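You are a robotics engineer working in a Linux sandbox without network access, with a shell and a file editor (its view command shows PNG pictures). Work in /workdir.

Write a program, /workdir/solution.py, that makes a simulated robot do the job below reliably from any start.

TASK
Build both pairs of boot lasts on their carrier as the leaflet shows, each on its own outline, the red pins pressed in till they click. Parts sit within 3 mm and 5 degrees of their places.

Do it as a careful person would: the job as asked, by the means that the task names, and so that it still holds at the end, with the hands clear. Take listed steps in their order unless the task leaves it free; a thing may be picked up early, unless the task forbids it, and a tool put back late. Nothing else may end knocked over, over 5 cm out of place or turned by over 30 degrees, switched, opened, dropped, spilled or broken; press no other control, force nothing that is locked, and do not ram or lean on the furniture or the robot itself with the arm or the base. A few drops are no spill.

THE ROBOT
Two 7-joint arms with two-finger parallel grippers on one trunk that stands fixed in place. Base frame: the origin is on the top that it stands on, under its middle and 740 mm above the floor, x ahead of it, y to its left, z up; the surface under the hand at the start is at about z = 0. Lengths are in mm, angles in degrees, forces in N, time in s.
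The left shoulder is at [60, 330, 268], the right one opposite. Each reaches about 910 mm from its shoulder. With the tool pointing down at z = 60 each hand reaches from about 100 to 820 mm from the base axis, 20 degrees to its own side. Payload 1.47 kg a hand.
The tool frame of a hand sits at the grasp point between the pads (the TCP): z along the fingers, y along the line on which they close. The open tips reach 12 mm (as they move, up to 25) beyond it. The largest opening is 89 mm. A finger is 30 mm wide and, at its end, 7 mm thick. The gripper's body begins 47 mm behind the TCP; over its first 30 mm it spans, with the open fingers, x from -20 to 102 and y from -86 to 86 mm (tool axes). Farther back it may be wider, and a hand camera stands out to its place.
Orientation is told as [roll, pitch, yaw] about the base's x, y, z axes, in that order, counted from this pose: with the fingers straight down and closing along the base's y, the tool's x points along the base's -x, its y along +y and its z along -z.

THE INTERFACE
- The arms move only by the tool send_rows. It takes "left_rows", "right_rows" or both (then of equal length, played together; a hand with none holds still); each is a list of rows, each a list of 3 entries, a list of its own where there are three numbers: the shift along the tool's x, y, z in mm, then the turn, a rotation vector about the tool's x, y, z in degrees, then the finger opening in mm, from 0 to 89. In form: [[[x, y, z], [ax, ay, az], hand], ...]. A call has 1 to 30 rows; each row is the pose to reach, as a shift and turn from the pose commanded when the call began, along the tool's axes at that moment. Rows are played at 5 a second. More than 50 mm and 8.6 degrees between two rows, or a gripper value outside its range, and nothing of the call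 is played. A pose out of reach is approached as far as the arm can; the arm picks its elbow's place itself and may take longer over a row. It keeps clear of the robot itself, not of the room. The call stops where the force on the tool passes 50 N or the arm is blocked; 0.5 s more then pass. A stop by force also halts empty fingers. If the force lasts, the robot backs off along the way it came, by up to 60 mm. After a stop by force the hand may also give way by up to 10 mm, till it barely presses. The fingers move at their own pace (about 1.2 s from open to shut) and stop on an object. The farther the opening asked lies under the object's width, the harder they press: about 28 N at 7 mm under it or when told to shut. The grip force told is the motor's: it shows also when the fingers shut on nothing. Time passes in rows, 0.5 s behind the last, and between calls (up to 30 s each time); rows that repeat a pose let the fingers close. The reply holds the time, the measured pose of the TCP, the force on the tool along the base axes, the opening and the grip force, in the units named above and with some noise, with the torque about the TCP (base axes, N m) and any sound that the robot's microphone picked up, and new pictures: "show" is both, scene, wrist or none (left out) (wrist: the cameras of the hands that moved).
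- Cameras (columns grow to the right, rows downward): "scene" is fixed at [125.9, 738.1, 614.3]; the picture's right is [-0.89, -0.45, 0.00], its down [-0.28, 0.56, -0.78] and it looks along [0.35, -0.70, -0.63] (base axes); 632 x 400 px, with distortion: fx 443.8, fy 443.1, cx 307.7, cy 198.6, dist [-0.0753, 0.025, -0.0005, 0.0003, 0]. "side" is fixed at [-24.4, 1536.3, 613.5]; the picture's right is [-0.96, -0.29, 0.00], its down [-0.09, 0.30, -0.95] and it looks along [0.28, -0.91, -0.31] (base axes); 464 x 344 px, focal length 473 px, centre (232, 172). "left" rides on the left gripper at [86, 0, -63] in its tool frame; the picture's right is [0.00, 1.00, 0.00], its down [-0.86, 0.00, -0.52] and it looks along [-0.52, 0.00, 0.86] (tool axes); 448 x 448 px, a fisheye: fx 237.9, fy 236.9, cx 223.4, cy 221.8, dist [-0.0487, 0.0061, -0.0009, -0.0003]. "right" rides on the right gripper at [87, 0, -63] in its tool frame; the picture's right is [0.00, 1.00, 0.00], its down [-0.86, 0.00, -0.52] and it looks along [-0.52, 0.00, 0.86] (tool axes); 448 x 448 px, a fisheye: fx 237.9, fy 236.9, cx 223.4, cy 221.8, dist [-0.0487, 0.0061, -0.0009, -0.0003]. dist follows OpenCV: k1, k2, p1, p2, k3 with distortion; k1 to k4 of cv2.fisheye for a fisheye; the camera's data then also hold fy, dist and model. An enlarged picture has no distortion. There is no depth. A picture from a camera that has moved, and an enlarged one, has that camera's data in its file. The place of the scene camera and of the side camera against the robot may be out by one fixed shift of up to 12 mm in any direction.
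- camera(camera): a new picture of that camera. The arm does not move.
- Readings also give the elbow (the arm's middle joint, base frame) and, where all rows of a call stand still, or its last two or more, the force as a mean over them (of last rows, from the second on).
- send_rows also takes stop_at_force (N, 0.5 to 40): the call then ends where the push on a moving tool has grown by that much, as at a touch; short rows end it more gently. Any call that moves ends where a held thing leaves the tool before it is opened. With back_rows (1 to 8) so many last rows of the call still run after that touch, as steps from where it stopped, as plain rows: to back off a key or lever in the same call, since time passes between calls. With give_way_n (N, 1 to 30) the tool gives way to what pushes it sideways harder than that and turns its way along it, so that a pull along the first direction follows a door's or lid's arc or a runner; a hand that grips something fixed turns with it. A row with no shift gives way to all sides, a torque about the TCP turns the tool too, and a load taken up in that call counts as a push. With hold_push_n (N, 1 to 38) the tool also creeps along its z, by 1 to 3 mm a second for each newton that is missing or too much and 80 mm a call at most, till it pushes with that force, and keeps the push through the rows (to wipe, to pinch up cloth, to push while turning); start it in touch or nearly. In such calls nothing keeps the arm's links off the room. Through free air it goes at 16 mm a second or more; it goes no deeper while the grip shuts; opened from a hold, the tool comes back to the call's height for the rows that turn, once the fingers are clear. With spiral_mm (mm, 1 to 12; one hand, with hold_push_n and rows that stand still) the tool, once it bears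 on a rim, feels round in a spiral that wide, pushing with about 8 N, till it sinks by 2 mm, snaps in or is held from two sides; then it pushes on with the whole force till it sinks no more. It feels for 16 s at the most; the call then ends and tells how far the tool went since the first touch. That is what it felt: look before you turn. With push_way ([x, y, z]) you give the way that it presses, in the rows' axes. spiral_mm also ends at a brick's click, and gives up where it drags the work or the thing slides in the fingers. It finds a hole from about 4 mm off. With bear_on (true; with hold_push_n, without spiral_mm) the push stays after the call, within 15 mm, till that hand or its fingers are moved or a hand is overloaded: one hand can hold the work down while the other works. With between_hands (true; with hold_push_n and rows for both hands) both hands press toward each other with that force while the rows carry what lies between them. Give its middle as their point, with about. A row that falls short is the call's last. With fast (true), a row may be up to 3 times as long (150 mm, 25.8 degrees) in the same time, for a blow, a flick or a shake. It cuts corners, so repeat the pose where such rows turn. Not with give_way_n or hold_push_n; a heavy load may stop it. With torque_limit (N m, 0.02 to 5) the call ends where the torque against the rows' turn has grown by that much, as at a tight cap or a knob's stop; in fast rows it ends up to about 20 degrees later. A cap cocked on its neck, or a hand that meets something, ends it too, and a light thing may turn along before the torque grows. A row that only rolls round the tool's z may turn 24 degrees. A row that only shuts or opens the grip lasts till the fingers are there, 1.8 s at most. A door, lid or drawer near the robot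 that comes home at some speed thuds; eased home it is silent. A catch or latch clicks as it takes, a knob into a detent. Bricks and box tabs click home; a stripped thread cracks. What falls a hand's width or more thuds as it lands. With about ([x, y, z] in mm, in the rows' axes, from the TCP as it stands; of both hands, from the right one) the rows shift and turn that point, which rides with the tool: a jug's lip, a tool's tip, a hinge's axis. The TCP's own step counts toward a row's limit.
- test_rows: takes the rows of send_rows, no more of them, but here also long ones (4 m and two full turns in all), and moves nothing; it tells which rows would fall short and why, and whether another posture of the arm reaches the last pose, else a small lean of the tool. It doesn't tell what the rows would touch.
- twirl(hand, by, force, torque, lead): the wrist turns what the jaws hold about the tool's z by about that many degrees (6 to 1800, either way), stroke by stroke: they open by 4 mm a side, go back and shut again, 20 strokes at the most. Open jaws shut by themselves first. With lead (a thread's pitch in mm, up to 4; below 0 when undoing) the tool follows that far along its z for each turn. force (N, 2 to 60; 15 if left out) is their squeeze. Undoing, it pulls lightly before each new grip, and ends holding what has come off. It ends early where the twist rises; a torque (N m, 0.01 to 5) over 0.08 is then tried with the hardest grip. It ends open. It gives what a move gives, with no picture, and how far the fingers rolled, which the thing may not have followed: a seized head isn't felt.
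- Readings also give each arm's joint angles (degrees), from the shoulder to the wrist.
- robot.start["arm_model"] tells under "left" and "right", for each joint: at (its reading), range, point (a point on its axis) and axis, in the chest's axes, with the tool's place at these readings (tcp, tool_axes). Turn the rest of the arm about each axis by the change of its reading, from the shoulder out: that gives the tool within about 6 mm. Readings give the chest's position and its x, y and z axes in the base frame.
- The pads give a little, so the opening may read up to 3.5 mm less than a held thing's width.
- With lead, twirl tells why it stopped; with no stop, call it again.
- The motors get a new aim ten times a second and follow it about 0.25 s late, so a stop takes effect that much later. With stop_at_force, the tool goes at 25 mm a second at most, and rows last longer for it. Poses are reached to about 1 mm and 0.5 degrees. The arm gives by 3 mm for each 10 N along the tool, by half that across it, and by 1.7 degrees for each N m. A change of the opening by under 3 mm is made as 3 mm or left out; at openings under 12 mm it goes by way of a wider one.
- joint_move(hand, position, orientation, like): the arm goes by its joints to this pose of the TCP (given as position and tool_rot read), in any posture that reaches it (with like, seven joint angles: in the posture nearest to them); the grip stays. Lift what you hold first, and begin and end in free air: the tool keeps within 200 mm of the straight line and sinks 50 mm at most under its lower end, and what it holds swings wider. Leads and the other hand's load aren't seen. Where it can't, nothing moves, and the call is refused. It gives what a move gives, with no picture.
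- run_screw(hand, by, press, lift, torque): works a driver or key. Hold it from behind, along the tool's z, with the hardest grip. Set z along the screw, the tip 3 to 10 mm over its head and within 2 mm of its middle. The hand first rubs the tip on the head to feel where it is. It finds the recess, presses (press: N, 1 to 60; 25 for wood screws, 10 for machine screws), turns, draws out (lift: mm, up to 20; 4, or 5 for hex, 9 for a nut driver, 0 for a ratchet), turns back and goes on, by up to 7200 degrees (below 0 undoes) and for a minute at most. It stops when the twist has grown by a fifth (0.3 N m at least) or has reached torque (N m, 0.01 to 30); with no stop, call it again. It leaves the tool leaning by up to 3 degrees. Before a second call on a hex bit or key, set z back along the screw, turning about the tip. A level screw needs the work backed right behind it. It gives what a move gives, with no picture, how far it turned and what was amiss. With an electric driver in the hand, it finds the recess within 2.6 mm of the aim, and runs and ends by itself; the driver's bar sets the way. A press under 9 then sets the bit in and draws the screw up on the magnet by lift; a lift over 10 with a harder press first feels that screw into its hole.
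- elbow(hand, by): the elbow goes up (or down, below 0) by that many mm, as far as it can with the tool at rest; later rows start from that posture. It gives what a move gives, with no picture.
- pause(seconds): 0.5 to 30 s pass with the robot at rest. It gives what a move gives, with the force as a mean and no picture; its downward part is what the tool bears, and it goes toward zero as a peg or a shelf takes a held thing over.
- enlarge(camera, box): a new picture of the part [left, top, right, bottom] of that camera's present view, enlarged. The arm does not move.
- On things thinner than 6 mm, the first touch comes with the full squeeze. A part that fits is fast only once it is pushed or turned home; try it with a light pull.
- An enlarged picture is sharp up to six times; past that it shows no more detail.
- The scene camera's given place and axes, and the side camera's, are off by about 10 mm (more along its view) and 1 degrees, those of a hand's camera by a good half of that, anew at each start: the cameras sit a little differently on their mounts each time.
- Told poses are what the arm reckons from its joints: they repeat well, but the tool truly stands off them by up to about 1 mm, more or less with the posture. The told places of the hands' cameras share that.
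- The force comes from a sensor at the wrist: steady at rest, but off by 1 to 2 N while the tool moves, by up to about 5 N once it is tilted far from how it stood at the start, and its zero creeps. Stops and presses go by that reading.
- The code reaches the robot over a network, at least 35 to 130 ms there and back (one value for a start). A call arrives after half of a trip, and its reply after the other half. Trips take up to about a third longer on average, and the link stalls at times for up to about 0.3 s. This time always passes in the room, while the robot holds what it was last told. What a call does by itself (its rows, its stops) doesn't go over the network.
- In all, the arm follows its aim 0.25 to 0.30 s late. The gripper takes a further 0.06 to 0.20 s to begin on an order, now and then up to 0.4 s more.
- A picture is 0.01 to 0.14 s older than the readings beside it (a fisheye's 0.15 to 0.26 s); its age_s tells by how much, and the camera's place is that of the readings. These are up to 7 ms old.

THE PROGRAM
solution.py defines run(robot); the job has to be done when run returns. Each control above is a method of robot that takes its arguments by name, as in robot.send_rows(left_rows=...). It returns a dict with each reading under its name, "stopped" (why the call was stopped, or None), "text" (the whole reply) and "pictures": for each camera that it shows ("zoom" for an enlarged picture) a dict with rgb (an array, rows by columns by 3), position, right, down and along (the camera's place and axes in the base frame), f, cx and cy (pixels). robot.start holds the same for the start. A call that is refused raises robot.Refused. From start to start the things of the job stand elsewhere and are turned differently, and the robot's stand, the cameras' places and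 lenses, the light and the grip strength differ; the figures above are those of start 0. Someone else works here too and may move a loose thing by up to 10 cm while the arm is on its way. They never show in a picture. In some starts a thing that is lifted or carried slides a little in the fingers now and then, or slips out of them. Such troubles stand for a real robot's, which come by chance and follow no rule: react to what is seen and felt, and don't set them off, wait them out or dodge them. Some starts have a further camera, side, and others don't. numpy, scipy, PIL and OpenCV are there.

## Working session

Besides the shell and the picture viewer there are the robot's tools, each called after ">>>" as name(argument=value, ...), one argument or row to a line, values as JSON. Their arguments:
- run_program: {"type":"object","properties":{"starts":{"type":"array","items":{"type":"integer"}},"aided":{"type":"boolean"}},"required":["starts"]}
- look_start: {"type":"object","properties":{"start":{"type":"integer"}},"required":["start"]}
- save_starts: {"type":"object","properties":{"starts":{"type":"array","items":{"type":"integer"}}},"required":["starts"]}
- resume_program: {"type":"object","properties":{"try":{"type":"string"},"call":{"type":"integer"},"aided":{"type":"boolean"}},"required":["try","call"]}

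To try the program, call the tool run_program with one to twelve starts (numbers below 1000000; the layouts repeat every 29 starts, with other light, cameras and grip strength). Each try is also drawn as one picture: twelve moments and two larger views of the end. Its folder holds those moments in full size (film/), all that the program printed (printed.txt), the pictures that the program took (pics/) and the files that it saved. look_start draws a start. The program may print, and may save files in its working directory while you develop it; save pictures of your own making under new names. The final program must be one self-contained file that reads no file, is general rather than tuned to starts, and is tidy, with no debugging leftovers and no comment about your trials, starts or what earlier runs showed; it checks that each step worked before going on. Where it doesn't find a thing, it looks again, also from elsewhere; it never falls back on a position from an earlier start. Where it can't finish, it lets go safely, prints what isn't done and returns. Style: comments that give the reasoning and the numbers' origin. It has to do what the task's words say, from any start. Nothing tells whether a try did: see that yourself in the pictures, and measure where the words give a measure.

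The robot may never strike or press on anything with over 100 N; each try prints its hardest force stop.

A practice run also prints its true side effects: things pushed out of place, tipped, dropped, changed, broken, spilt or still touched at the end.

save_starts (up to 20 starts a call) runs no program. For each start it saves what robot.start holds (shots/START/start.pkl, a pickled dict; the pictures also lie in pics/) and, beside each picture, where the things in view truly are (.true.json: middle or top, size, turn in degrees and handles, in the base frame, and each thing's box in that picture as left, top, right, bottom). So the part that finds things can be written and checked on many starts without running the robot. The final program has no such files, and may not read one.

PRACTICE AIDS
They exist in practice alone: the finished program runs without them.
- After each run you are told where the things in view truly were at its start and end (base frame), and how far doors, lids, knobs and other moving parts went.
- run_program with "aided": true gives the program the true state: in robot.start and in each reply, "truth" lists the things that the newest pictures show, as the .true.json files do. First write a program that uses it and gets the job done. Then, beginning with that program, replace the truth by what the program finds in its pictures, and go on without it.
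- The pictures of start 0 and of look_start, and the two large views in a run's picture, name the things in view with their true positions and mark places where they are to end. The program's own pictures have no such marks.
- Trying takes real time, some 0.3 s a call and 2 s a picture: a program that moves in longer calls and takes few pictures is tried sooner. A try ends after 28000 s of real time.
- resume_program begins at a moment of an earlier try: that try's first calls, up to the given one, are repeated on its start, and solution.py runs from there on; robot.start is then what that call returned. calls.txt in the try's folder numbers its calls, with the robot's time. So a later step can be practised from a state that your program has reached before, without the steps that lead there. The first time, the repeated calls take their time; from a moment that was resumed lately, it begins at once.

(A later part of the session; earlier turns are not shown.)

```bash
cd /workdir && ls && cat mk.sh && wc -l src/*.py dev/*.py && cat src/a_shapes.py
```

```text
data
dev
mk.sh
mont.py
pics
runs
shots
solution.py
src
start0
#!/bin/sh
cd /workdir; cat src/*.py dev/debug.py > solution.py; python3 -c "import ast;ast.parse(open('solution.py').read())"
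   432 src/a_shapes.py
   300 src/b_vision.py
   183 src/c_arm.py
   166 src/d_plan.py
   590 src/e_job.py
     8 dev/cal0.py
    33 dev/cal1.py
    68 dev/cal2.py
    61 dev/cal3.py
    57 dev/debug.py
    16 dev/e1.py
    17 dev/e2.py
    20 dev/e3.py
    22 dev/e4.py
    12 dev/e5.py
    66 dev/explib.py
    55 dev/fit1.py
    66 dev/fit2.py
    64 dev/fit3.py
    20 dev/lib.py
    85 dev/model.py
    14 dev/t1.py
    11 dev/t2.py
    21 dev/t3.py
    20 dev/t4.py
    27 dev/t5.py
    41 dev/tri.py
    47 dev/vis.py
    11 dev/vw.py
  2533 total
"""Builds two pairs of boot lasts on their carrier, in the leaflet's order.

Heel pieces go onto the pegs, foreparts and instep blocks slide down the heels'
dovetail slots, and the pins are pressed in till they click. The joints have only
0.4 mm of play and 1 to 2 mm of lead-in, so everything is measured by fitting 3D
edge models to enlarged pictures of the hand cameras. The held part and its seat
are seen by the same camera just before they meet, so that the errors of arm and
camera cancel. Lengths are in mm, angles in degrees, forces in N.
"""
from collections import Counter, namedtuple
from itertools import product

import cv2
import numpy as np
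from numpy.linalg import inv, norm
from scipy.ndimage import distance_transform_edt
from scipy.optimize import least_squares
from scipy.spatial import ConvexHull
from scipy.spatial.transform import Rotation


# ---------------------------------------------------------------- poses (4 x 4)

def pose(shift=(0, 0, 0), turn=(0, 0, 0)):
    frame = np.eye(4)
    frame[:3, :3] = cv2.Rodrigues(np.radians(np.array(turn, float)))[0]
    frame[:3, 3] = shift
    return frame


def moved(frame, points):
    return np.asarray(points, float) @ frame[:3, :3].T + frame[:3, 3]


def turn_of(frame):
    return Rotation.from_matrix(frame[:3, :3]).as_rotvec(degrees=True)


def heading(frame):
    """Bearing of the frame's x axis, read from its y axis so that a pitch does not upset it."""
    return np.degrees(np.arctan2(-frame[0, 1], frame[1, 1]))


def tilt(frame):
    return np.degrees(np.arccos(np.clip(frame[2, 2], -1, 1)))


def lean(tool):
    """How far the tool is from pointing straight down."""
    return 180 - tilt(tool)


def close(a, b, shift, turn):
    off = inv(a) @ b
    return norm(off[:3, 3]) < shift and norm(turn_of(off)) < turn


def wrapped(angle):
    return (angle + 180) % 360 - 180


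def unit(vectors):
    return vectors / (norm(vectors, axis=-1, keepdims=True) + 1e-12)


def at_height(frame, z):
    return pose((0, 0, z - frame[2, 3])) @ frame


def raised(frame, by):
    return pose((0, 0, by)) @ frame


def turned_about(point, turn):
    return pose(point, turn) @ pose(-np.asarray(point, float))


# ---------------------------------------------------------------- shapes
# All sizes were measured in calibrated close-ups. A last's frame has its origin on the
# sole at the heel piece's flat front, x toward the toe and z up. Its three pieces share
# that frame, so a piece is home when its pose equals that of its seat.

# Cross-sections of a right foot: x, half width, sole, top, sideways offset.
SECTIONS = {
    "yellow": np.array([
        [-54, -51.8, -48.1, -42.1, -32.4, -16.2, 0.2, 4.4, 10.4, 16.7, 24.4, 32.4, 42.9, 50.6,
         58.4, 68.6, 77.9, 85.1, 90.8, 94.4],
        [3.89, 8.25, 12.37, 15.23, 17.45, 18.99, 20.18, 20.68, 21.54, 22.41, 23.45, 24.54, 25.52,
         25.77, 25.86, 24.57, 21.18, 17.36, 10.71, 2.05],
        [0] * 13 + [0.3, 0.4, 1, 1.9, 2.9, 4.1, 4.9],
        [50.4, 63.4, 70.9, 72.7, 73.8, 73.7, 73.5, 72.5, 67.9, 62.7, 55.5, 47.8, 39.2, 35.1, 31.8,
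         28.6, 25.8, 23.1, 19.4, 11.7],
        [0] * 13 + [0.7, 1.9, 4, 6.4, 8.3, 10.2, 11.2]]),
    "blue": np.array([
        [-60, -57.6, -53.4, -46.8, -36, -18, 0.2, 4.4, 10.4, 16.7, 24.4, 32.4, 42.9, 52.7, 62.6,
         75.6, 87.4, 96.6, 103.8, 108.4],
        [4.26, 9.37, 13.99, 16.87, 18.59, 20.16, 21.73, 22.23, 23.12, 24.1, 25.18, 26.39, 27.43,
         27.6, 27.73, 27.62, 24.7, 20.4, 13.54, 3.01],
        [0] * 13 + [0.2, 0.4, 0.8, 1.8, 3, 4.2, 5],
        [51.3, 64.6, 71, 72.7, 73.5, 73.7, 73.2, 72.6, 68.2, 62.9, 55.4, 47.4, 39.4, 36.1, 33.6,
         30.7, 27.4, 24.2, 20.3, 11.8],
        [0] * 13 + [0.6, 1.7, 3.8, 6.2, 8.1, 9.9, 11.2]])}
# Printed outline of a right foot: x, left edge, right edge.
OUTLINES = {
    "yellow": np.array([
        [-54.2, -51.4, -47, -41.1, -33.8, -21, 2.9, 25, 40.1, 52.7, 64.3, 77.7, 85.2, 89.8, 93.9],
        [5.5, 11, 15.1, 17.6, 19.3, 20.6, 22.4, 25.5, 27.4, 28.8, 30.8, 29.8, 27.5, 24, 16.6],
        [-5.5, -11, -15.1, -17.6, -19.3, -20.6, -22.4, -25.5, -27.4, -27.1, -24.8, -17.3, -10.9,
         -4.8, 5.5]]),
    "blue": np.array([
        [-60.2, -57.2, -52.6, -45.9, -39.7, -24.7, 1.8, 33.7, 44.7, 61.5, 79.2, 92, 99.5, 104.4,
         107.8],
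        [5.9, 12, 16.4, 19.2, 20.1, 21.5, 23.8, 28.6, 29.6, 31.5, 34.1, 32.3, 29.2, 24.4, 17.2],
        [-5.9, -12, -16.4, -19.2, -20.1, -21.5, -23.8, -28.6, -29.5, -28.3, -25, -17.8, -11.3,
         -4.1, 4.8]])}
SLOT_BACK, SLOT_WIDE, SLOT_MOUTH = -8.46, 6.48, 4.24        # x, half widths
TENON_BACK, TENON_WIDE, TENON_NECK, TENON_TOP = -7.97, 6.03, 3.73, 69.8
JOINT_GAP = 0.4                                             # x of the faces that meet the heel
DECK_Z, DECK_END = 30.0, 42.95                              # flat on which the instep block rests
LEDGE_Z, LEDGE_START, INSTEP_END = 47.8, 16.57, 42.69       # flat on which the pin's head rests
HOLE_X, HOLE_RADIUS = 26.0, 3.4
PEG_X, PEG_TOP, RING_Z = -30.0, 16.0, 74.36                 # the heel's ring is over its socket
PIN_SHAFT, PIN_LENGTH = 32.0, 47.0
TRAY_Z, CARRIER_Z = 5.0, 12.0                               # their floors, over the table


def segment(a, b, pieces):
    return np.linspace(np.array(a, float), np.array(b, float), pieces + 1)


def circle(x, z, radius, pieces=20):
    """A polygon whose sides touch the circle at their middles."""
    angle = np.linspace(0, 2 * np.pi, pieces + 1)
    radius = radius / np.cos(np.pi / pieces)
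    return np.c_[x + radius * np.cos(angle), radius * np.sin(angle), np.full_like(angle, z)]


def evenly(curve, pieces):
    run = np.r_[0, np.cumsum(norm(np.diff(curve, axis=0), axis=1))]
    marks = np.linspace(0, run[-1], pieces + 1)
    return np.column_stack([np.interp(marks, run, column) for column in curve.T])


class Shape:
    """Sharp edges, a smooth skin (a grid of points) and a test for being inside."""

    def set_edges(self, curves):
        self.edge_points = np.vstack([(c[1:] + c[:-1]) / 2 for c in curves])
        self.edge_ways = unit(np.vstack([np.diff(c, axis=0) for c in curves]))

    def set_skin(self, grid):
        self.skin = grid.reshape(-1, 3)
        self.normals = unit(np.cross(np.gradient(grid, axis=1),
                                     np.gradient(grid, axis=0))).reshape(-1, 3)
        index = np.arange(len(self.skin)).reshape(grid.shape[:2])
        self.links = np.array([np.r_[index[:-1].ravel(), index[:, :-1].ravel()],
                               np.r_[index[1:].ravel(), index[:, 1:].ravel()]])
        sparse = grid[::2, ::2].reshape(-1, 3)
        self.set_cloud(np.vstack([sparse[self.uncut(sparse, 0)], self.edge_points]))

    def set_cloud(self, points):
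        self.cloud = points
        self.corners = self.painted = points[ConvexHull(points).vertices]
        self.centre = (points.min(0) + points.max(0)) / 2
        self.radius = norm(points - self.centre, axis=1).max()

    def uncut(self, points, inset):
        return np.ones(points.shape[:-1], bool)

    def seen(self, points, eye):
        steps = np.r_[np.arange(0.5, 10, 0.7), np.arange(10, 80, 3.0)]
        rays = points[:, None] + unit(eye - points)[:, None] * steps[:, None]
        return ~self.solid(rays, 0.15).any(1)

    def contour(self, eye):
        """Points and directions of the sharp edges and the silhouette in view of the eye."""
        facing = ((eye - self.skin) * self.normals).sum(1)
        a, b = self.links[:, facing[self.links[0]] * facing[self.links[1]] < 0]
        share = (facing[a] / (facing[a] - facing[b]))[:, None]
        rim = self.skin[a] + (self.skin[b] - self.skin[a]) * share
        normals = self.normals[a] + (self.normals[b] - self.normals[a]) * share
        smooth = self.uncut(rim, 0.3) & self.seen(rim + 0.3 * normals, eye)
        sharp = self.seen(self.edge_points, eye)
        return (np.vstack([self.edge_points[sharp], rim[smooth]]),
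                np.vstack([self.edge_ways[sharp], unit(np.cross(normals, eye - rim))[smooth]]))


class Piece(Shape):
    """A heel piece, forepart or instep block: a stretch of the last, cut by planes."""

    def __init__(self, kind, colour, foot=""):
        self.kind, self.colour = kind, colour
        self.name = " ".join(filter(None, (colour, foot, kind)))
        self.table = SECTIONS[colour] * np.c_[[1, 1, 1, 1, -1 if foot == "left" else 1]]
        if kind == "heel piece":
            self.span, rows, curves = (self.table[0, 0], 0), 40, self.heel_edges()
        elif kind == "forepart":
            self.span, rows, curves = (JOINT_GAP, self.table[0, -1]), 60, self.forepart_edges()
        else:
            self.span, rows, curves = (JOINT_GAP, INSTEP_END), 25, self.instep_edges()
        self.set_edges(curves)
        x = np.linspace(self.span[0] + 0.01, self.span[1] - 0.01, rows)[:, None]
        angle = np.linspace(-np.pi / 2, 1.5 * np.pi, 81)
        level = np.sin(angle) / np.cbrt(abs(np.sin(angle)) ** 3 + abs(np.cos(angle)) ** 3)
        half, sole, top, offset = self.section(x)
        y = offset + np.sign(np.cos(angle)) * half * self.profile(level, top)
        self.set_skin(np.dstack(np.broadcast_arrays(x, y, sole + (top - sole) * (1 + level) / 2)))

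    def section(self, x):
        return [np.interp(x, self.table[0], row) for row in self.table[1:]]

    @staticmethod
    def profile(level, top):
        """Relative width from sole (-1) to top (1): a superellipse that narrows upward."""
        level = np.clip(level, -1, 1)
        power = np.where(level > 0, 4.44, 6.53)
        taper = (top - 19.6) / 313 * np.maximum(level + 0.60, 0) ** 1.37
        return (1 - abs(level) ** power) ** (1 / power) * (1 - taper)

    def half_width(self, x, z):
        half, sole, top, _ = self.section(x)
        return half * self.profile(2 * (z - sole) / (top - sole) - 1, top)

    def flank(self, x, z):
        return np.stack(np.broadcast_arrays(x, self.half_width(x, z), z), -1)

    def roof(self, x, y):
        half, sole, top, _ = self.section(x)
        level = np.cos(np.linspace(0, 1.2, 200))
        return sole + (top - sole) * (1 + np.interp(y, half * self.profile(level, top), level)) / 2

    def upright_cut(self, x, low, high, pieces):
        z = low + (high - low) * (1 - np.cos(np.linspace(0, np.pi, 200))) / 2
        return evenly(self.flank(x, z), pieces)

    def level_cut(self, start, end, z, pieces):
        x = start + (end - start) * np.sin(np.linspace(0, np.pi / 2, 200))
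        return evenly(self.flank(x, z), pieces)

    @staticmethod
    def mirrored(curves):
        return curves + [curve * (1, -1, 1) for curve in curves]

    def tenon_edges(self, low, high):
        neck, back = (JOINT_GAP, TENON_NECK), (TENON_BACK, TENON_WIDE)
        return [segment((*neck, high), (*back, high), 5),
                segment((TENON_BACK, 0, high), (*back, high), 4),
                segment((*back, low + 4), (*back, high), 12),       # the lowest 4 mm taper
                segment((*neck, low + 4), (*neck, high), 12),
                segment((*neck, DECK_Z), self.flank(JOINT_GAP, DECK_Z), 8)]

    def heel_edges(self):
        mouth = (0, SLOT_MOUTH, self.roof(0, SLOT_MOUTH))
        back = (SLOT_BACK, SLOT_WIDE, self.roof(SLOT_BACK, SLOT_WIDE))
        return [circle(PEG_X, RING_Z, 5.95), circle(PEG_X, RING_Z, 3.9)] + self.mirrored([
            self.upright_cut(0, 0.01, mouth[2], 42),
            segment((0, SLOT_MOUTH, 0), self.flank(0, 0.01), 3),
            segment((SLOT_BACK, 0, 0), (SLOT_BACK, SLOT_MOUTH, 0), 3),
            segment((0, SLOT_MOUTH, 0), mouth, 25),
            segment(mouth, back, 5),
            segment(back, (SLOT_BACK, 0, self.roof(SLOT_BACK, 0)), 4)])

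    def forepart_edges(self):
        return [circle(HOLE_X, DECK_Z, HOLE_RADIUS)] + self.mirrored([
            self.upright_cut(JOINT_GAP, 0, DECK_Z, 20),
            self.level_cut(JOINT_GAP, DECK_END, DECK_Z, 20),
            self.upright_cut(DECK_END, DECK_Z, self.roof(DECK_END, 0), 14),
            *self.tenon_edges(0, DECK_Z)])

    def instep_edges(self):
        ledge_end = np.interp(-LEDGE_Z, -self.table[3, 7:], self.table[0, 7:])
        return [circle(HOLE_X, LEDGE_Z, HOLE_RADIUS),
                circle(HOLE_X, DECK_Z, HOLE_RADIUS)] + self.mirrored([
            self.upright_cut(JOINT_GAP, DECK_Z, self.roof(JOINT_GAP, 0), 25),
            self.level_cut(JOINT_GAP, INSTEP_END, DECK_Z, 20),
            self.upright_cut(INSTEP_END, DECK_Z, self.roof(INSTEP_END, 0), 14),
            self.upright_cut(LEDGE_START, LEDGE_Z, self.roof(LEDGE_START, 0), 14),
            self.level_cut(LEDGE_START, ledge_end, LEDGE_Z, 16),
            segment((INSTEP_END, 0, DECK_Z), self.flank(INSTEP_END, DECK_Z), 10),
            segment((LEDGE_START, 0, LEDGE_Z), self.flank(LEDGE_START, LEDGE_Z), 8),
            *self.tenon_edges(DECK_Z, TENON_TOP)])

    def uncut(self, points, inset):
        x, y, z = np.moveaxis(points, -1, 0)
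        within = (x > self.span[0] + inset) & (x < self.span[1] - inset)
        if self.kind == "heel piece":
            slot = SLOT_MOUTH + (SLOT_WIDE - SLOT_MOUTH) * x / SLOT_BACK
            return within & ((x < SLOT_BACK - inset) | (abs(y) > slot + inset))
        if self.kind == "forepart":
            return within & ((x > DECK_END + inset) | (z < DECK_Z - inset))
        return within & (z > DECK_Z + inset) & ((x < LEDGE_START - inset) | (z < LEDGE_Z - inset))

    def solid(self, points, inset):
        x, y, z = np.moveaxis(points, -1, 0)
        half, sole, top, offset = self.section(x)
        level = (2 * z - sole - top) / (top - sole - 4 * inset)
        inside = (self.uncut(points, inset) & (abs(level) < 1)
                  & (abs(y - offset) < half * self.profile(level, top) - 2 * inset))
        if self.kind != "heel piece":
            low, high = (1, DECK_Z) if self.kind == "forepart" else (DECK_Z + 1, TENON_TOP)
            tenon = np.interp(x, (TENON_BACK, JOINT_GAP), (TENON_WIDE, TENON_NECK))
            inside |= ((x > TENON_BACK + inset) & (x < 1) & (abs(y) < tenon - inset)
                       & (z > low) & (z < high - inset))
        return inside


class Pin(Shape):
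    """A 6 mm steel shaft under a 14 mm red head; the origin is at the tip, z toward the head."""
    kind, colour, name = "pin", "red", "red pin"

    def __init__(self):
        self.set_edges([circle(0, PIN_SHAFT, 7, 36), circle(0, 2, 3, 12), circle(0, 0, 1.8, 8)])
        bend = np.linspace(0.2, np.pi / 2, 5)                # the head's top is rounded by 1.2 mm
        self.z = np.r_[np.linspace(2, 31.9, 15), np.linspace(32, 45.8, 12),
                       45.8 + 1.2 * np.sin(bend), 47.01]
        self.r = np.r_[[3] * 15, [7] * 12, 5.8 + 1.2 * np.cos(bend), 5]
        angle = -np.linspace(0, 2 * np.pi, 37)[::-1]
        self.set_skin(np.dstack(np.broadcast_arrays(
            np.outer(self.r, np.cos(angle)), np.outer(self.r, np.sin(angle)), self.z[:, None])))
        self.painted = self.cloud[self.cloud[:, 2] >= PIN_SHAFT]
        self.centre[:2] = 0

    def solid(self, points, inset):
        x, y, z = np.moveaxis(points, -1, 0)
        return ((z > 1) & (z < PIN_LENGTH - inset)
                & (np.hypot(x, y) < np.interp(z, self.z, self.r) - inset))


class Holder(Shape):
    """The bush on a tray in which a pin stands."""
    kind, colour = "holder", None

    def __init__(self):
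        self.set_cloud(np.vstack([circle(0, z, 8, 12) for z in range(0, 21, 4)]))

    def solid(self, points, inset):
        return (norm(points[..., :2], axis=-1) < 8 - inset) & (abs(points[..., 2] - 10) < 10 - inset)


class Carrier(Shape):
    """The 330 x 210 plate; the origin is in the middle of its top, y toward the toes."""
    kind, colour, name = "carrier", None, "carrier"
    FEET = (("yellow", "left"), ("yellow", "right"), ("blue", "left"), ("blue", "right"))

    def __init__(self):
        self.seats = [pose((x, -16, 0), (0, 0, 90)) for x in (-120, -40, 40, 120)]
        self.outlines = []
        for seat, (colour, foot) in zip(self.seats, self.FEET):
            x, one, other = OUTLINES[colour]
            ring = np.c_[np.r_[x, x[::-1], x[0]], np.r_[one, other[::-1], one[0]], np.zeros(31)]
            self.outlines.append((colour, moved(seat, ring * (1, -1 if foot == "left" else 1, 1))))
        self.border = np.array([(-1, -1, 0), (1, -1, 0), (1, 1, 0), (-1, 1, 0), (-1, -1, 0)]
                               ) * (164.4, 104.4, 0)
        self.set_edges([segment(a, b, int(norm(b - a) / 8) + 1)
                        for ring in [self.border] + [ring for _, ring in self.outlines]
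                        for a, b in zip(ring, ring[1:])])
        peg = np.mgrid[-10:11:5, -4:5:4, 0:17:4].reshape(3, -1).T + (PEG_X, 0, 0)
        plate = np.mgrid[-165:166:5, -105:106:5, -6:1:6].reshape(3, -1).T
        self.set_cloud(np.vstack([plate] + [moved(seat, peg) for seat in self.seats]))
        self.centre = np.zeros(3)

    def solid(self, points, inset):
        x, y, z = np.moveaxis(points, -1, 0)
        pegs = (abs(x % 80 - 40) < 4) & (abs(y + 46) < 10) & (z < PEG_TOP)
        return (abs(x) < 164) & (abs(y) < 104) & (pegs | (z < -2))

    def contour(self, eye):
        seen = self.seen(self.edge_points, eye)
        return self.edge_points[seen], self.edge_ways[seen]


class Thing:
    """A shape at a pose in the base frame."""

    def __init__(self, shape, frame):
        self.shape, self.frame = shape, frame

    @property
    def centre(self):
        return moved(self.frame, self.shape.centre)

    @property
    def cloud(self):
        return moved(self.frame, self.shape.cloud)

    def hides(self, points, eye, margin):
        """Which of the points lie behind this thing, grown by the margin."""
        hidden = np.zeros(len(points), bool)
        ways = unit(eye - points)
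        along = np.maximum(((self.centre - points) * ways).sum(1), 0)
        reach = min(self.shape.radius, 60)
        near = norm(points + ways * along[:, None] - self.centre, axis=1) < self.shape.radius + 5
        if near.any():
            first = 0 if self.shape.kind == "carrier" else np.maximum(along[near, None] - reach, 0)
            steps = first + np.arange(0, 2 * reach, 3.0)[None]
            rays = points[near, None] + ways[near, None] * steps[..., None]
            hidden[near] = self.shape.solid(moved(inv(self.frame), rays), -margin).any(1)
        return hidden


def fingertip(opening):
    """How far the tips reach beyond the TCP: they swing on links 55 mm long."""
    return 25.5 - 55 + np.sqrt(55 ** 2 - (opening / 2 - 8.9) ** 2)


def hand_boxes(opening):
    """The hand as boxes (low corner, high corner) in the tool frame."""
    y, tip = opening / 2, fingertip(opening)
    finger = np.array([[(-15, y, tip - 38), (15, y + 7, tip)],                  # pad
                       [(-8, y + 7, tip - 45), (8, y + 14, tip - 8)],           # its backing
                       [(-14, y + 3, tip - 60), (14, y + 19, tip - 38)],        # knuckle
                       [(-7, y + 19, tip - 75), (7, y + 36, tip - 52)],         # outer link
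                       [(-7, y + 36, tip - 95), (7, y + 54, tip - 64)]])
    rest = np.array([[(-22, -56, -77), (22, 56, -47)],                          # palm
                     [(-40, -60, -250), (40, 60, -77)],                         # body
                     [(-58, -16, -125), (-30, 16, -76)],                        # box on its back
                     [(72, -16, -103), (116, 16, -62)]])                        # camera
    return np.concatenate([finger, np.sort(finger * (1, -1, 1), axis=1), rest])


def hand_corners(opening):
    boxes = hand_boxes(opening)
    return np.stack([boxes[:, pick, (0, 1, 2)] for pick in np.ndindex(2, 2, 2)], 1).reshape(-1, 3)


def hand_meets(tool, opening, points, margin):
    local = moved(inv(tool), points)
    local = local[(abs(local[:, 1]) < 100) & (abs(local[:, 0] - 30) < 92) & (local[:, 2] < 30)]
    return any(((local > low - margin) & (local < high + margin)).all(1).any()
               for low, high in hand_boxes(opening))
```

```bash
cd /workdir && cat src/b_vision.py
```

```text
# ---------------------------------------------------------------- pictures

# Hue, its spread (OpenCV's 0..180) and least saturation, with the colour cast taken out.
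HUES = {"yellow": (25, 8, 85), "blue": (108, 10, 80), "red": (0, 7, 85), "green": (68, 20, 35)}


class View:
    """A hand camera's picture, with the poses of camera and tool when it was taken."""

    def __init__(self, picture, tool, mount, opening, balance=1):
        self.rgb = np.ascontiguousarray(picture["rgb"] * balance, np.uint8)
        self.tool, self.frame, self.opening = tool, tool @ mount, opening
        self.eye = self.frame[:3, 3]
        self.focal = np.array([picture["f"], picture.get("fy", picture["f"])])
        self.middle = np.array([picture["cx"], picture["cy"]]) - 0.5    # to pixel indices
        self.fisheye = np.array(picture["dist"]) if picture.get("model") == "fisheye" else None
        self.size = np.array(self.rgb.shape[1::-1])
        self.hsv = cv2.cvtColor(cv2.GaussianBlur(self.rgb, (0, 0), 0.8), cv2.COLOR_RGB2HSV)
        self.blurs, self.masks = {}, {}

    def project(self, points):
        local = (np.asarray(points) - self.eye) @ self.frame[:3, :3]
        if self.fisheye is None:
            return self.middle + self.focal * local[..., :2] / np.maximum(local[..., 2:], 1)
        angle = np.arctan2(norm(local[..., :2], axis=-1), local[..., 2])
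        bent = angle * np.polyval(np.r_[self.fisheye[::-1], 1], np.minimum(angle, 1.4) ** 2)
        return self.middle + self.focal * unit(local[..., :2]) * bent[..., None]

    def on_level(self, pixel, z):
        """The point at height z that shows at this pixel (far off if the ray does not fall)."""
        flat = (np.asarray(pixel, float) - self.middle) / self.focal
        if self.fisheye is not None:
            flat = cv2.fisheye.undistortPoints(flat[None, None], np.eye(3), self.fisheye)[0, 0]
        ray = self.frame[:3, :3] @ np.r_[flat, 1]
        return self.eye + ray * (z - self.eye[2]) / min(ray[2], -1e-3)

    def scale(self, point):
        """Pixels per mm at that point."""
        return self.focal[0] / max((point - self.eye) @ self.frame[:3, 2], 1)

    def contains(self, pixels):
        return ((pixels > 2) & (pixels < self.size - 3)).all(-1)

    def mask(self, colour):
        if colour not in self.masks:
            middle, spread, least = HUES[colour]
            hue, saturation, value = np.moveaxis(self.hsv.astype(int), -1, 0)
            self.masks[colour] = ((abs((hue - middle + 90) % 180 - 90) <= spread)
                                  & (saturation > least) & (value > 30)
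                                  & (saturation * value > 60 * least)).astype(np.uint8)
        return self.masks[colour]

    def blurred(self, sigma):
        sigma = round(sigma * 2) / 2 + 0.2
        if sigma not in self.blurs:
            self.blurs[sigma] = cv2.GaussianBlur(self.rgb.astype(np.float32), (0, 0), sigma)
        return self.blurs[sigma]

    def shows(self, points, others, margin=0.5):
        """Which points are in the picture and hidden neither by the hand nor by other things."""
        clear = self.contains(self.project(points))
        to_tool = inv(self.tool)
        eye = moved(to_tool, self.eye)
        rays = moved(to_tool, points) - eye + 1e-9
        for low, high in hand_boxes(self.opening)[:-1]:
            a, b = (low - 0.7 - eye) / rays, (high + 0.7 - eye) / rays
            enter, leave = np.minimum(a, b).max(1), np.maximum(a, b).min(1)
            clear &= ~((enter < leave) & (enter < 1) & (leave > 0))
        for other in others:
            clear[clear] = ~other.hides(points[clear], self.eye, margin)
        return clear

    def patch(self, points, convex=True):
        """Mask of the area that these points span."""
        ring = np.clip(self.project(points), -5000, 5000).round().astype(np.int32)
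        return cv2.fillPoly(np.zeros(self.rgb.shape[:2], np.uint8),
                            [cv2.convexHull(ring) if convex else ring], 1)

    def nearest_edges(self, pixels, normals, reach, colour):
        """Offset along each normal to the likeliest edge within reach, and a weight for it."""
        step = max(0.5, reach / 8)
        offsets = np.arange(-reach - 2 * step, reach + 2.1 * step, step)
        line = pixels[:, None] + offsets[:, None] * normals[:, None]
        aside = 2 * step * normals[:, None, ::-1] * (-1, 1)
        image = self.blurred(step)
        profile = sum(sample(image, line + k * aside) for k in (-1, 0, 1)) / 3
        slope = norm(profile[:, 2:] - profile[:, :-2], axis=2)
        before, here, after = slope[:, :-2], slope[:, 1:-1], slope[:, 2:]
        offsets = offsets[2:-2]
        merit = np.sqrt(here) * ((here >= before) & (here > after) & (here > 2.5))
        if colour:      # a part's edge has the part's colour on at least one side
            mask = self.mask(colour)
            merit *= (sample(mask, line[:, 2:-2] + (2 + step) * normals[:, None])
                      | sample(mask, line[:, 2:-2] - (2 + step) * normals[:, None]))
        merit *= np.exp(-(offsets / reach) ** 2)
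        best = np.arange(len(pixels)), merit.argmax(1)
        a, b, c = before[best], here[best], after[best]
        found = merit[best] > 0
        offset = offsets[best[1]] + step / 2 * (a - c) / np.minimum(a - 2 * b + c, -1e-6)
        return np.where(found, offset, 0), found * np.clip((b - 2) / 6, 0, 1)


def sample(image, pixels):
    return cv2.remap(image, np.clip(pixels, -9, 9999).astype(np.float32), None, cv2.INTER_LINEAR)


def visible_edges(view, shape, frame, others):
    points, ways = shape.contour(moved(inv(frame), view.eye))
    # The print right beside a part is easily mistaken for that part's own edge.
    clear = view.shows(moved(frame, points), others, 2.5 if shape.kind == "carrier" else 0.5)
    points, ways = points[clear], ways[clear]
    # One point in 4 pixels, or edges that are seen end-on would outweigh the others.
    _, spaced = np.unique(view.project(moved(frame, points)) // 4 @ (1, 1000), return_index=True)
    return points[spaced], ways[spaced]


def fit(view, shape, guess, spread, search, others=()):
    """Draws the shape's edges onto the picture's, from `search` mm off (Gauss-Newton).

    spread: how far the guess may be out, along and about the base axes.
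    Returns the pose and the share of the edges in view that were then found in place.
    """
    frame = guess
    scale = view.scale(moved(frame, shape.centre))
    if shape.kind == "carrier":
        scale = view.scale(view.on_level(view.size / 2, CARRIER_Z))
    colour = None if shape.kind == "pin" else shape.colour
    stiffness = 1 / np.array(spread, float) ** 2
    finest = max(2.5, 0.6 * scale)
    reaches = np.r_[np.geomspace(max(search * scale, finest), finest, 9), finest, finest]
    for count, reach in enumerate(reaches):
        if count % 4 == 0:
            points, ways = visible_edges(view, shape, frame, others)
            if len(points) < 25:
                return guess, 0.0
        world, centre = moved(frame, points), moved(frame, shape.centre)
        pixels = view.project(world)
        normals = unit(view.project(moved(frame, points + 0.01 * ways)) - pixels)[:, ::-1] * (1, -1)
        offset, strength = view.nearest_edges(pixels, normals, reach, colour)
        slide = np.column_stack([((view.project(world + 0.01 * axis) - pixels) * normals).sum(1)
                                 for axis in np.eye(3)]) / 0.01
        jacobian = np.c_[slide, np.radians(np.cross(world - centre, slide))]
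        # Neighbouring points err together, so all of them count as some 50 readings.
        weight = strength / (1 + (3 * offset / reach) ** 2) * 50 / len(points) / (reach / 5) ** 2
        astray = np.r_[centre - moved(guess, shape.centre), turn_of(frame @ inv(guess))]
        step = np.linalg.solve(jacobian.T @ (jacobian * weight[:, None]) + np.diag(stiffness),
                               jacobian.T @ (offset * weight) - stiffness * astray)
        frame = pose(step[:3]) @ turned_about(centre, step[3:]) @ frame
    return frame, float(np.mean((strength > 0.15) & (abs(offset) < 0.55 * finest)))


def find_carrier(view, shape):
    """Rough pose of the carrier, by matching its print to a plan of the table, or None."""
    cell, half = 4, 50
    x, y = np.meshgrid(np.arange(-100, 900, cell), np.arange(-800, 800, cell))
    pixels = view.project(np.dstack([x, y, np.full(x.shape, CARRIER_Z)]))
    plan = sample(np.dstack([view.mask("yellow"), view.mask("blue"),
                             view.hsv[..., 1] > 60]).astype(np.float32), pixels)
    best, best_score = None, 0.45
    for yaw in range(0, 360, 4):
        turn = pose(turn=(0, 0, yaw))
        layers = {name: np.zeros((2 * half + 1,) * 2, np.float32)
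                  for name in ("yellow", "blue", "plate")}
        for name, ring in shape.outlines + [("plate", shape.border)]:
            corners = (moved(turn, ring)[:, :2] / cell + half).round().astype(np.int32)
            cv2.fillPoly(layers[name], [corners], 1)
        printed = layers["yellow"] + layers["blue"]
        template = np.dstack([layers["yellow"], layers["blue"], (printed - layers["plate"]) / 2])
        _, score, _, (column, row) = cv2.minMaxLoc(cv2.matchTemplate(plan, template, cv2.TM_CCORR))
        if score / printed.sum() > best_score:
            best_score = score / printed.sum()
            best = pose((x[0, column + half], y[row + half, 0], CARRIER_Z)) @ turn
    return best


def calibrated(mount, sightings, shape):
    """The camera's true mount and the carrier's pose, from (tool pose, carrier in camera) pairs."""
    first = sightings[0][0] @ mount @ sightings[0][1]
    level = pose((*first[:2, 3], CARRIER_Z), (0, 0, heading(first)))
    marks = shape.edge_points[::12]

    def unpack(v):
        return mount @ pose(v[:3], v[3:6]), level @ pose(v[6:9], v[9:])

    def misfit(v):
        camera, carrier = unpack(v)
        rays = [unit(moved(inv(tool @ camera) @ carrier, marks)) - unit(moved(seen, marks))
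                for tool, seen in sightings]
        # Rays count in units of 3 mrad; the carrier lies flat on the table.
        return np.r_[np.ravel(rays) / 0.003, v / (8, 8, 8, 1, 1, 1, 50, 50, 0.5, 0.2, 0.2, 10)]

    result = least_squares(misfit, np.zeros(12))
    return *unpack(result.x), np.sqrt(np.mean(result.fun[:-12] ** 2))


# Which way is up, in a part's frame, in each pose in which it can rest on a flat top (the
# stable faces of its convex hull).
RESTS = {
    "heel piece": [(0, 0, 1), (0.09, 0.99, -0.08), (0.09, -0.99, -0.08), (-1, 0, 0), (1, 0, 0),
                   (0, 0, -1)],
    "forepart": [(0, 0, 1), (0, 0.95, -0.3), (0, -0.95, -0.3), (-0.2, 0, -0.98), (0.17, 0, -0.99)],
    "instep block": [(0, 0, 1), (-0.66, 0, -0.75), (0.07, 0.97, -0.2), (0.07, -0.97, -0.2),
                     (1, 0, 0), (0.85, 0.5, 0), (0.85, -0.5, 0)],
    "pin": [(0, 0, 1), (0.99, 0, 0.13), (0, 0, -1)]}
ALL_WAYS = [up for up in np.mgrid[-2:3, -2:3, -2:3].reshape(3, -1).T if abs(up).max() == 2]
GOOD_FIT = 0.65     # a right pose finds some 0.9 of its edges, a wrong one under 0.5


def righted(up):
    """The least turn that makes this direction point upward."""
    axis = unit(np.cross(up, (0, 0, 1)) + (1e-6, 0, 0))
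    return pose(turn=axis * np.degrees(np.arccos(unit(np.array(up, float))[2])))


def evidence(view, colour, things):
    """Map of the picture: 1 for colour that no known thing explains, 0 where one does, else -1."""
    explained = np.zeros(view.rgb.shape[:2], np.uint8)
    for thing in things:
        if thing.shape.kind == "carrier":
            peg = np.mgrid[-10:11:20, -4:5:8, 0:17:16].reshape(3, -1).T + (PEG_X, 0, 0)
            areas = [area for seat, (hue, ring) in zip(thing.shape.seats, thing.shape.outlines)
                     for area in (ring, moved(seat, peg)) if hue == colour]
        else:
            areas = [thing.shape.painted] * (thing.shape.colour == colour)
        for area in areas:
            grown = area + 3 * unit(area - area.mean(0))
            explained |= view.patch(moved(thing.frame, grown))
    explained = cv2.dilate(explained, np.ones((3, 3)))
    return np.where(view.mask(colour), 1.0 - explained, -1.0).astype(np.float32)


def patches(view, colour, things):
    """Places of the unexplained patches of that colour that could be parts, by their size."""
    least, most = (50, 700) if colour == "red" else (250, 16000)        # mm2
    _, _, stats, middles = cv2.connectedComponentsWithStats(
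        (evidence(view, colour, things) > 0).astype(np.uint8))
    spots = [view.on_level(middle, 35) for middle in middles[1:]]
    return [spot for spot, area in zip(spots, stats[1:, cv2.CC_STAT_AREA])
            if least < area * (norm(spot - view.eye) / view.focal[0]) ** 2 < most]


def coloured(view, thing, others):
    """The share of the thing that shows its colour, or None if it is mostly out of sight."""
    points = moved(thing.frame, thing.shape.painted)
    points += 0.25 * (points.mean(0) - points)
    clear = view.shows(points, others)
    if clear.mean() < 0.3:
        return None
    return float(sample(view.mask(thing.shape.colour), view.project(points[clear])[None]).mean())


def recognise(view, spot, shapes, things, askew):
    """The part, of these shapes, that best explains the coloured patch at the spot, or None.

    Outlines of its possible poses are matched to the patch, and the best are fitted to the
    edges. With askew it may lean on or lie on top of other things.
    """
    small = shapes[0].kind == "pin"
    shrink = max(view.scale(spot) * (0.7 if small else 1.5), 1)
    score_map = cv2.resize(evidence(view, shapes[0].colour, things), None, fx=1 / shrink,
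                           fy=1 / shrink, interpolation=cv2.INTER_AREA)
    pixel = view.project(spot)

    def matches(shape, up, floor):
        rest = righted(up) @ pose(-shape.painted.mean(0))
        height = floor - moved(rest, shape.corners)[:, 2].min()
        place = view.on_level(pixel, height)
        for yaw in range(0, 360, 360 if small and up[0] == 0 else 15):
            frame = pose(place, (0, 0, yaw)) @ rest
            ring = view.project(moved(frame, shape.painted)) / shrink
            corner = ring.min(0)
            stencil = cv2.fillConvexPoly(
                np.zeros(np.ceil(ring.max(0) - corner + 1).astype(int)[::-1], np.float32),
                cv2.convexHull((ring - corner).round().astype(np.int32)), 1)
            _, score, _, found = cv2.minMaxLoc(cv2.filter2D(
                score_map, -1, stencil, anchor=(0, 0), borderType=cv2.BORDER_CONSTANT))
            shift = view.on_level(pixel + (found - corner) * shrink, height) - place
            yield score, shape, pose(shift) @ frame

    def best(guesses, count):
        guesses = sorted(guesses, key=lambda guess: -guess[0])
        return [guess for guess in guesses[:count] if guess[0] > 0.75 * guesses[0][0]]

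    guesses = []
    for shape in shapes:
        ups = [up for up in ALL_WAYS if not small or up[1] == 0 <= up[0]]
        for up in ups if askew else RESTS[shape.kind]:
            for floor in (8, 45) if askew else (TRAY_Z,):
                guesses += best(matches(shape, up, floor), 24 if small else 4)
    found, found_share = None, GOOD_FIT
    spread = (15, 15, 15, 12, 12, 15) if askew else (8, 8, 5, 5, 5, 15)
    for _, shape, frame in best(guesses, 90 if askew else 26):
        frame, share = fit(view, shape, frame, spread, 3 if small else 6, things)
        if 0.35 < share < 0.85:     # perhaps half way there
            frame, share = fit(view, shape, frame, spread, 3 if small else 6, things)
        if share > found_share:
            found, found_share = Thing(shape, frame), share
    return found
```

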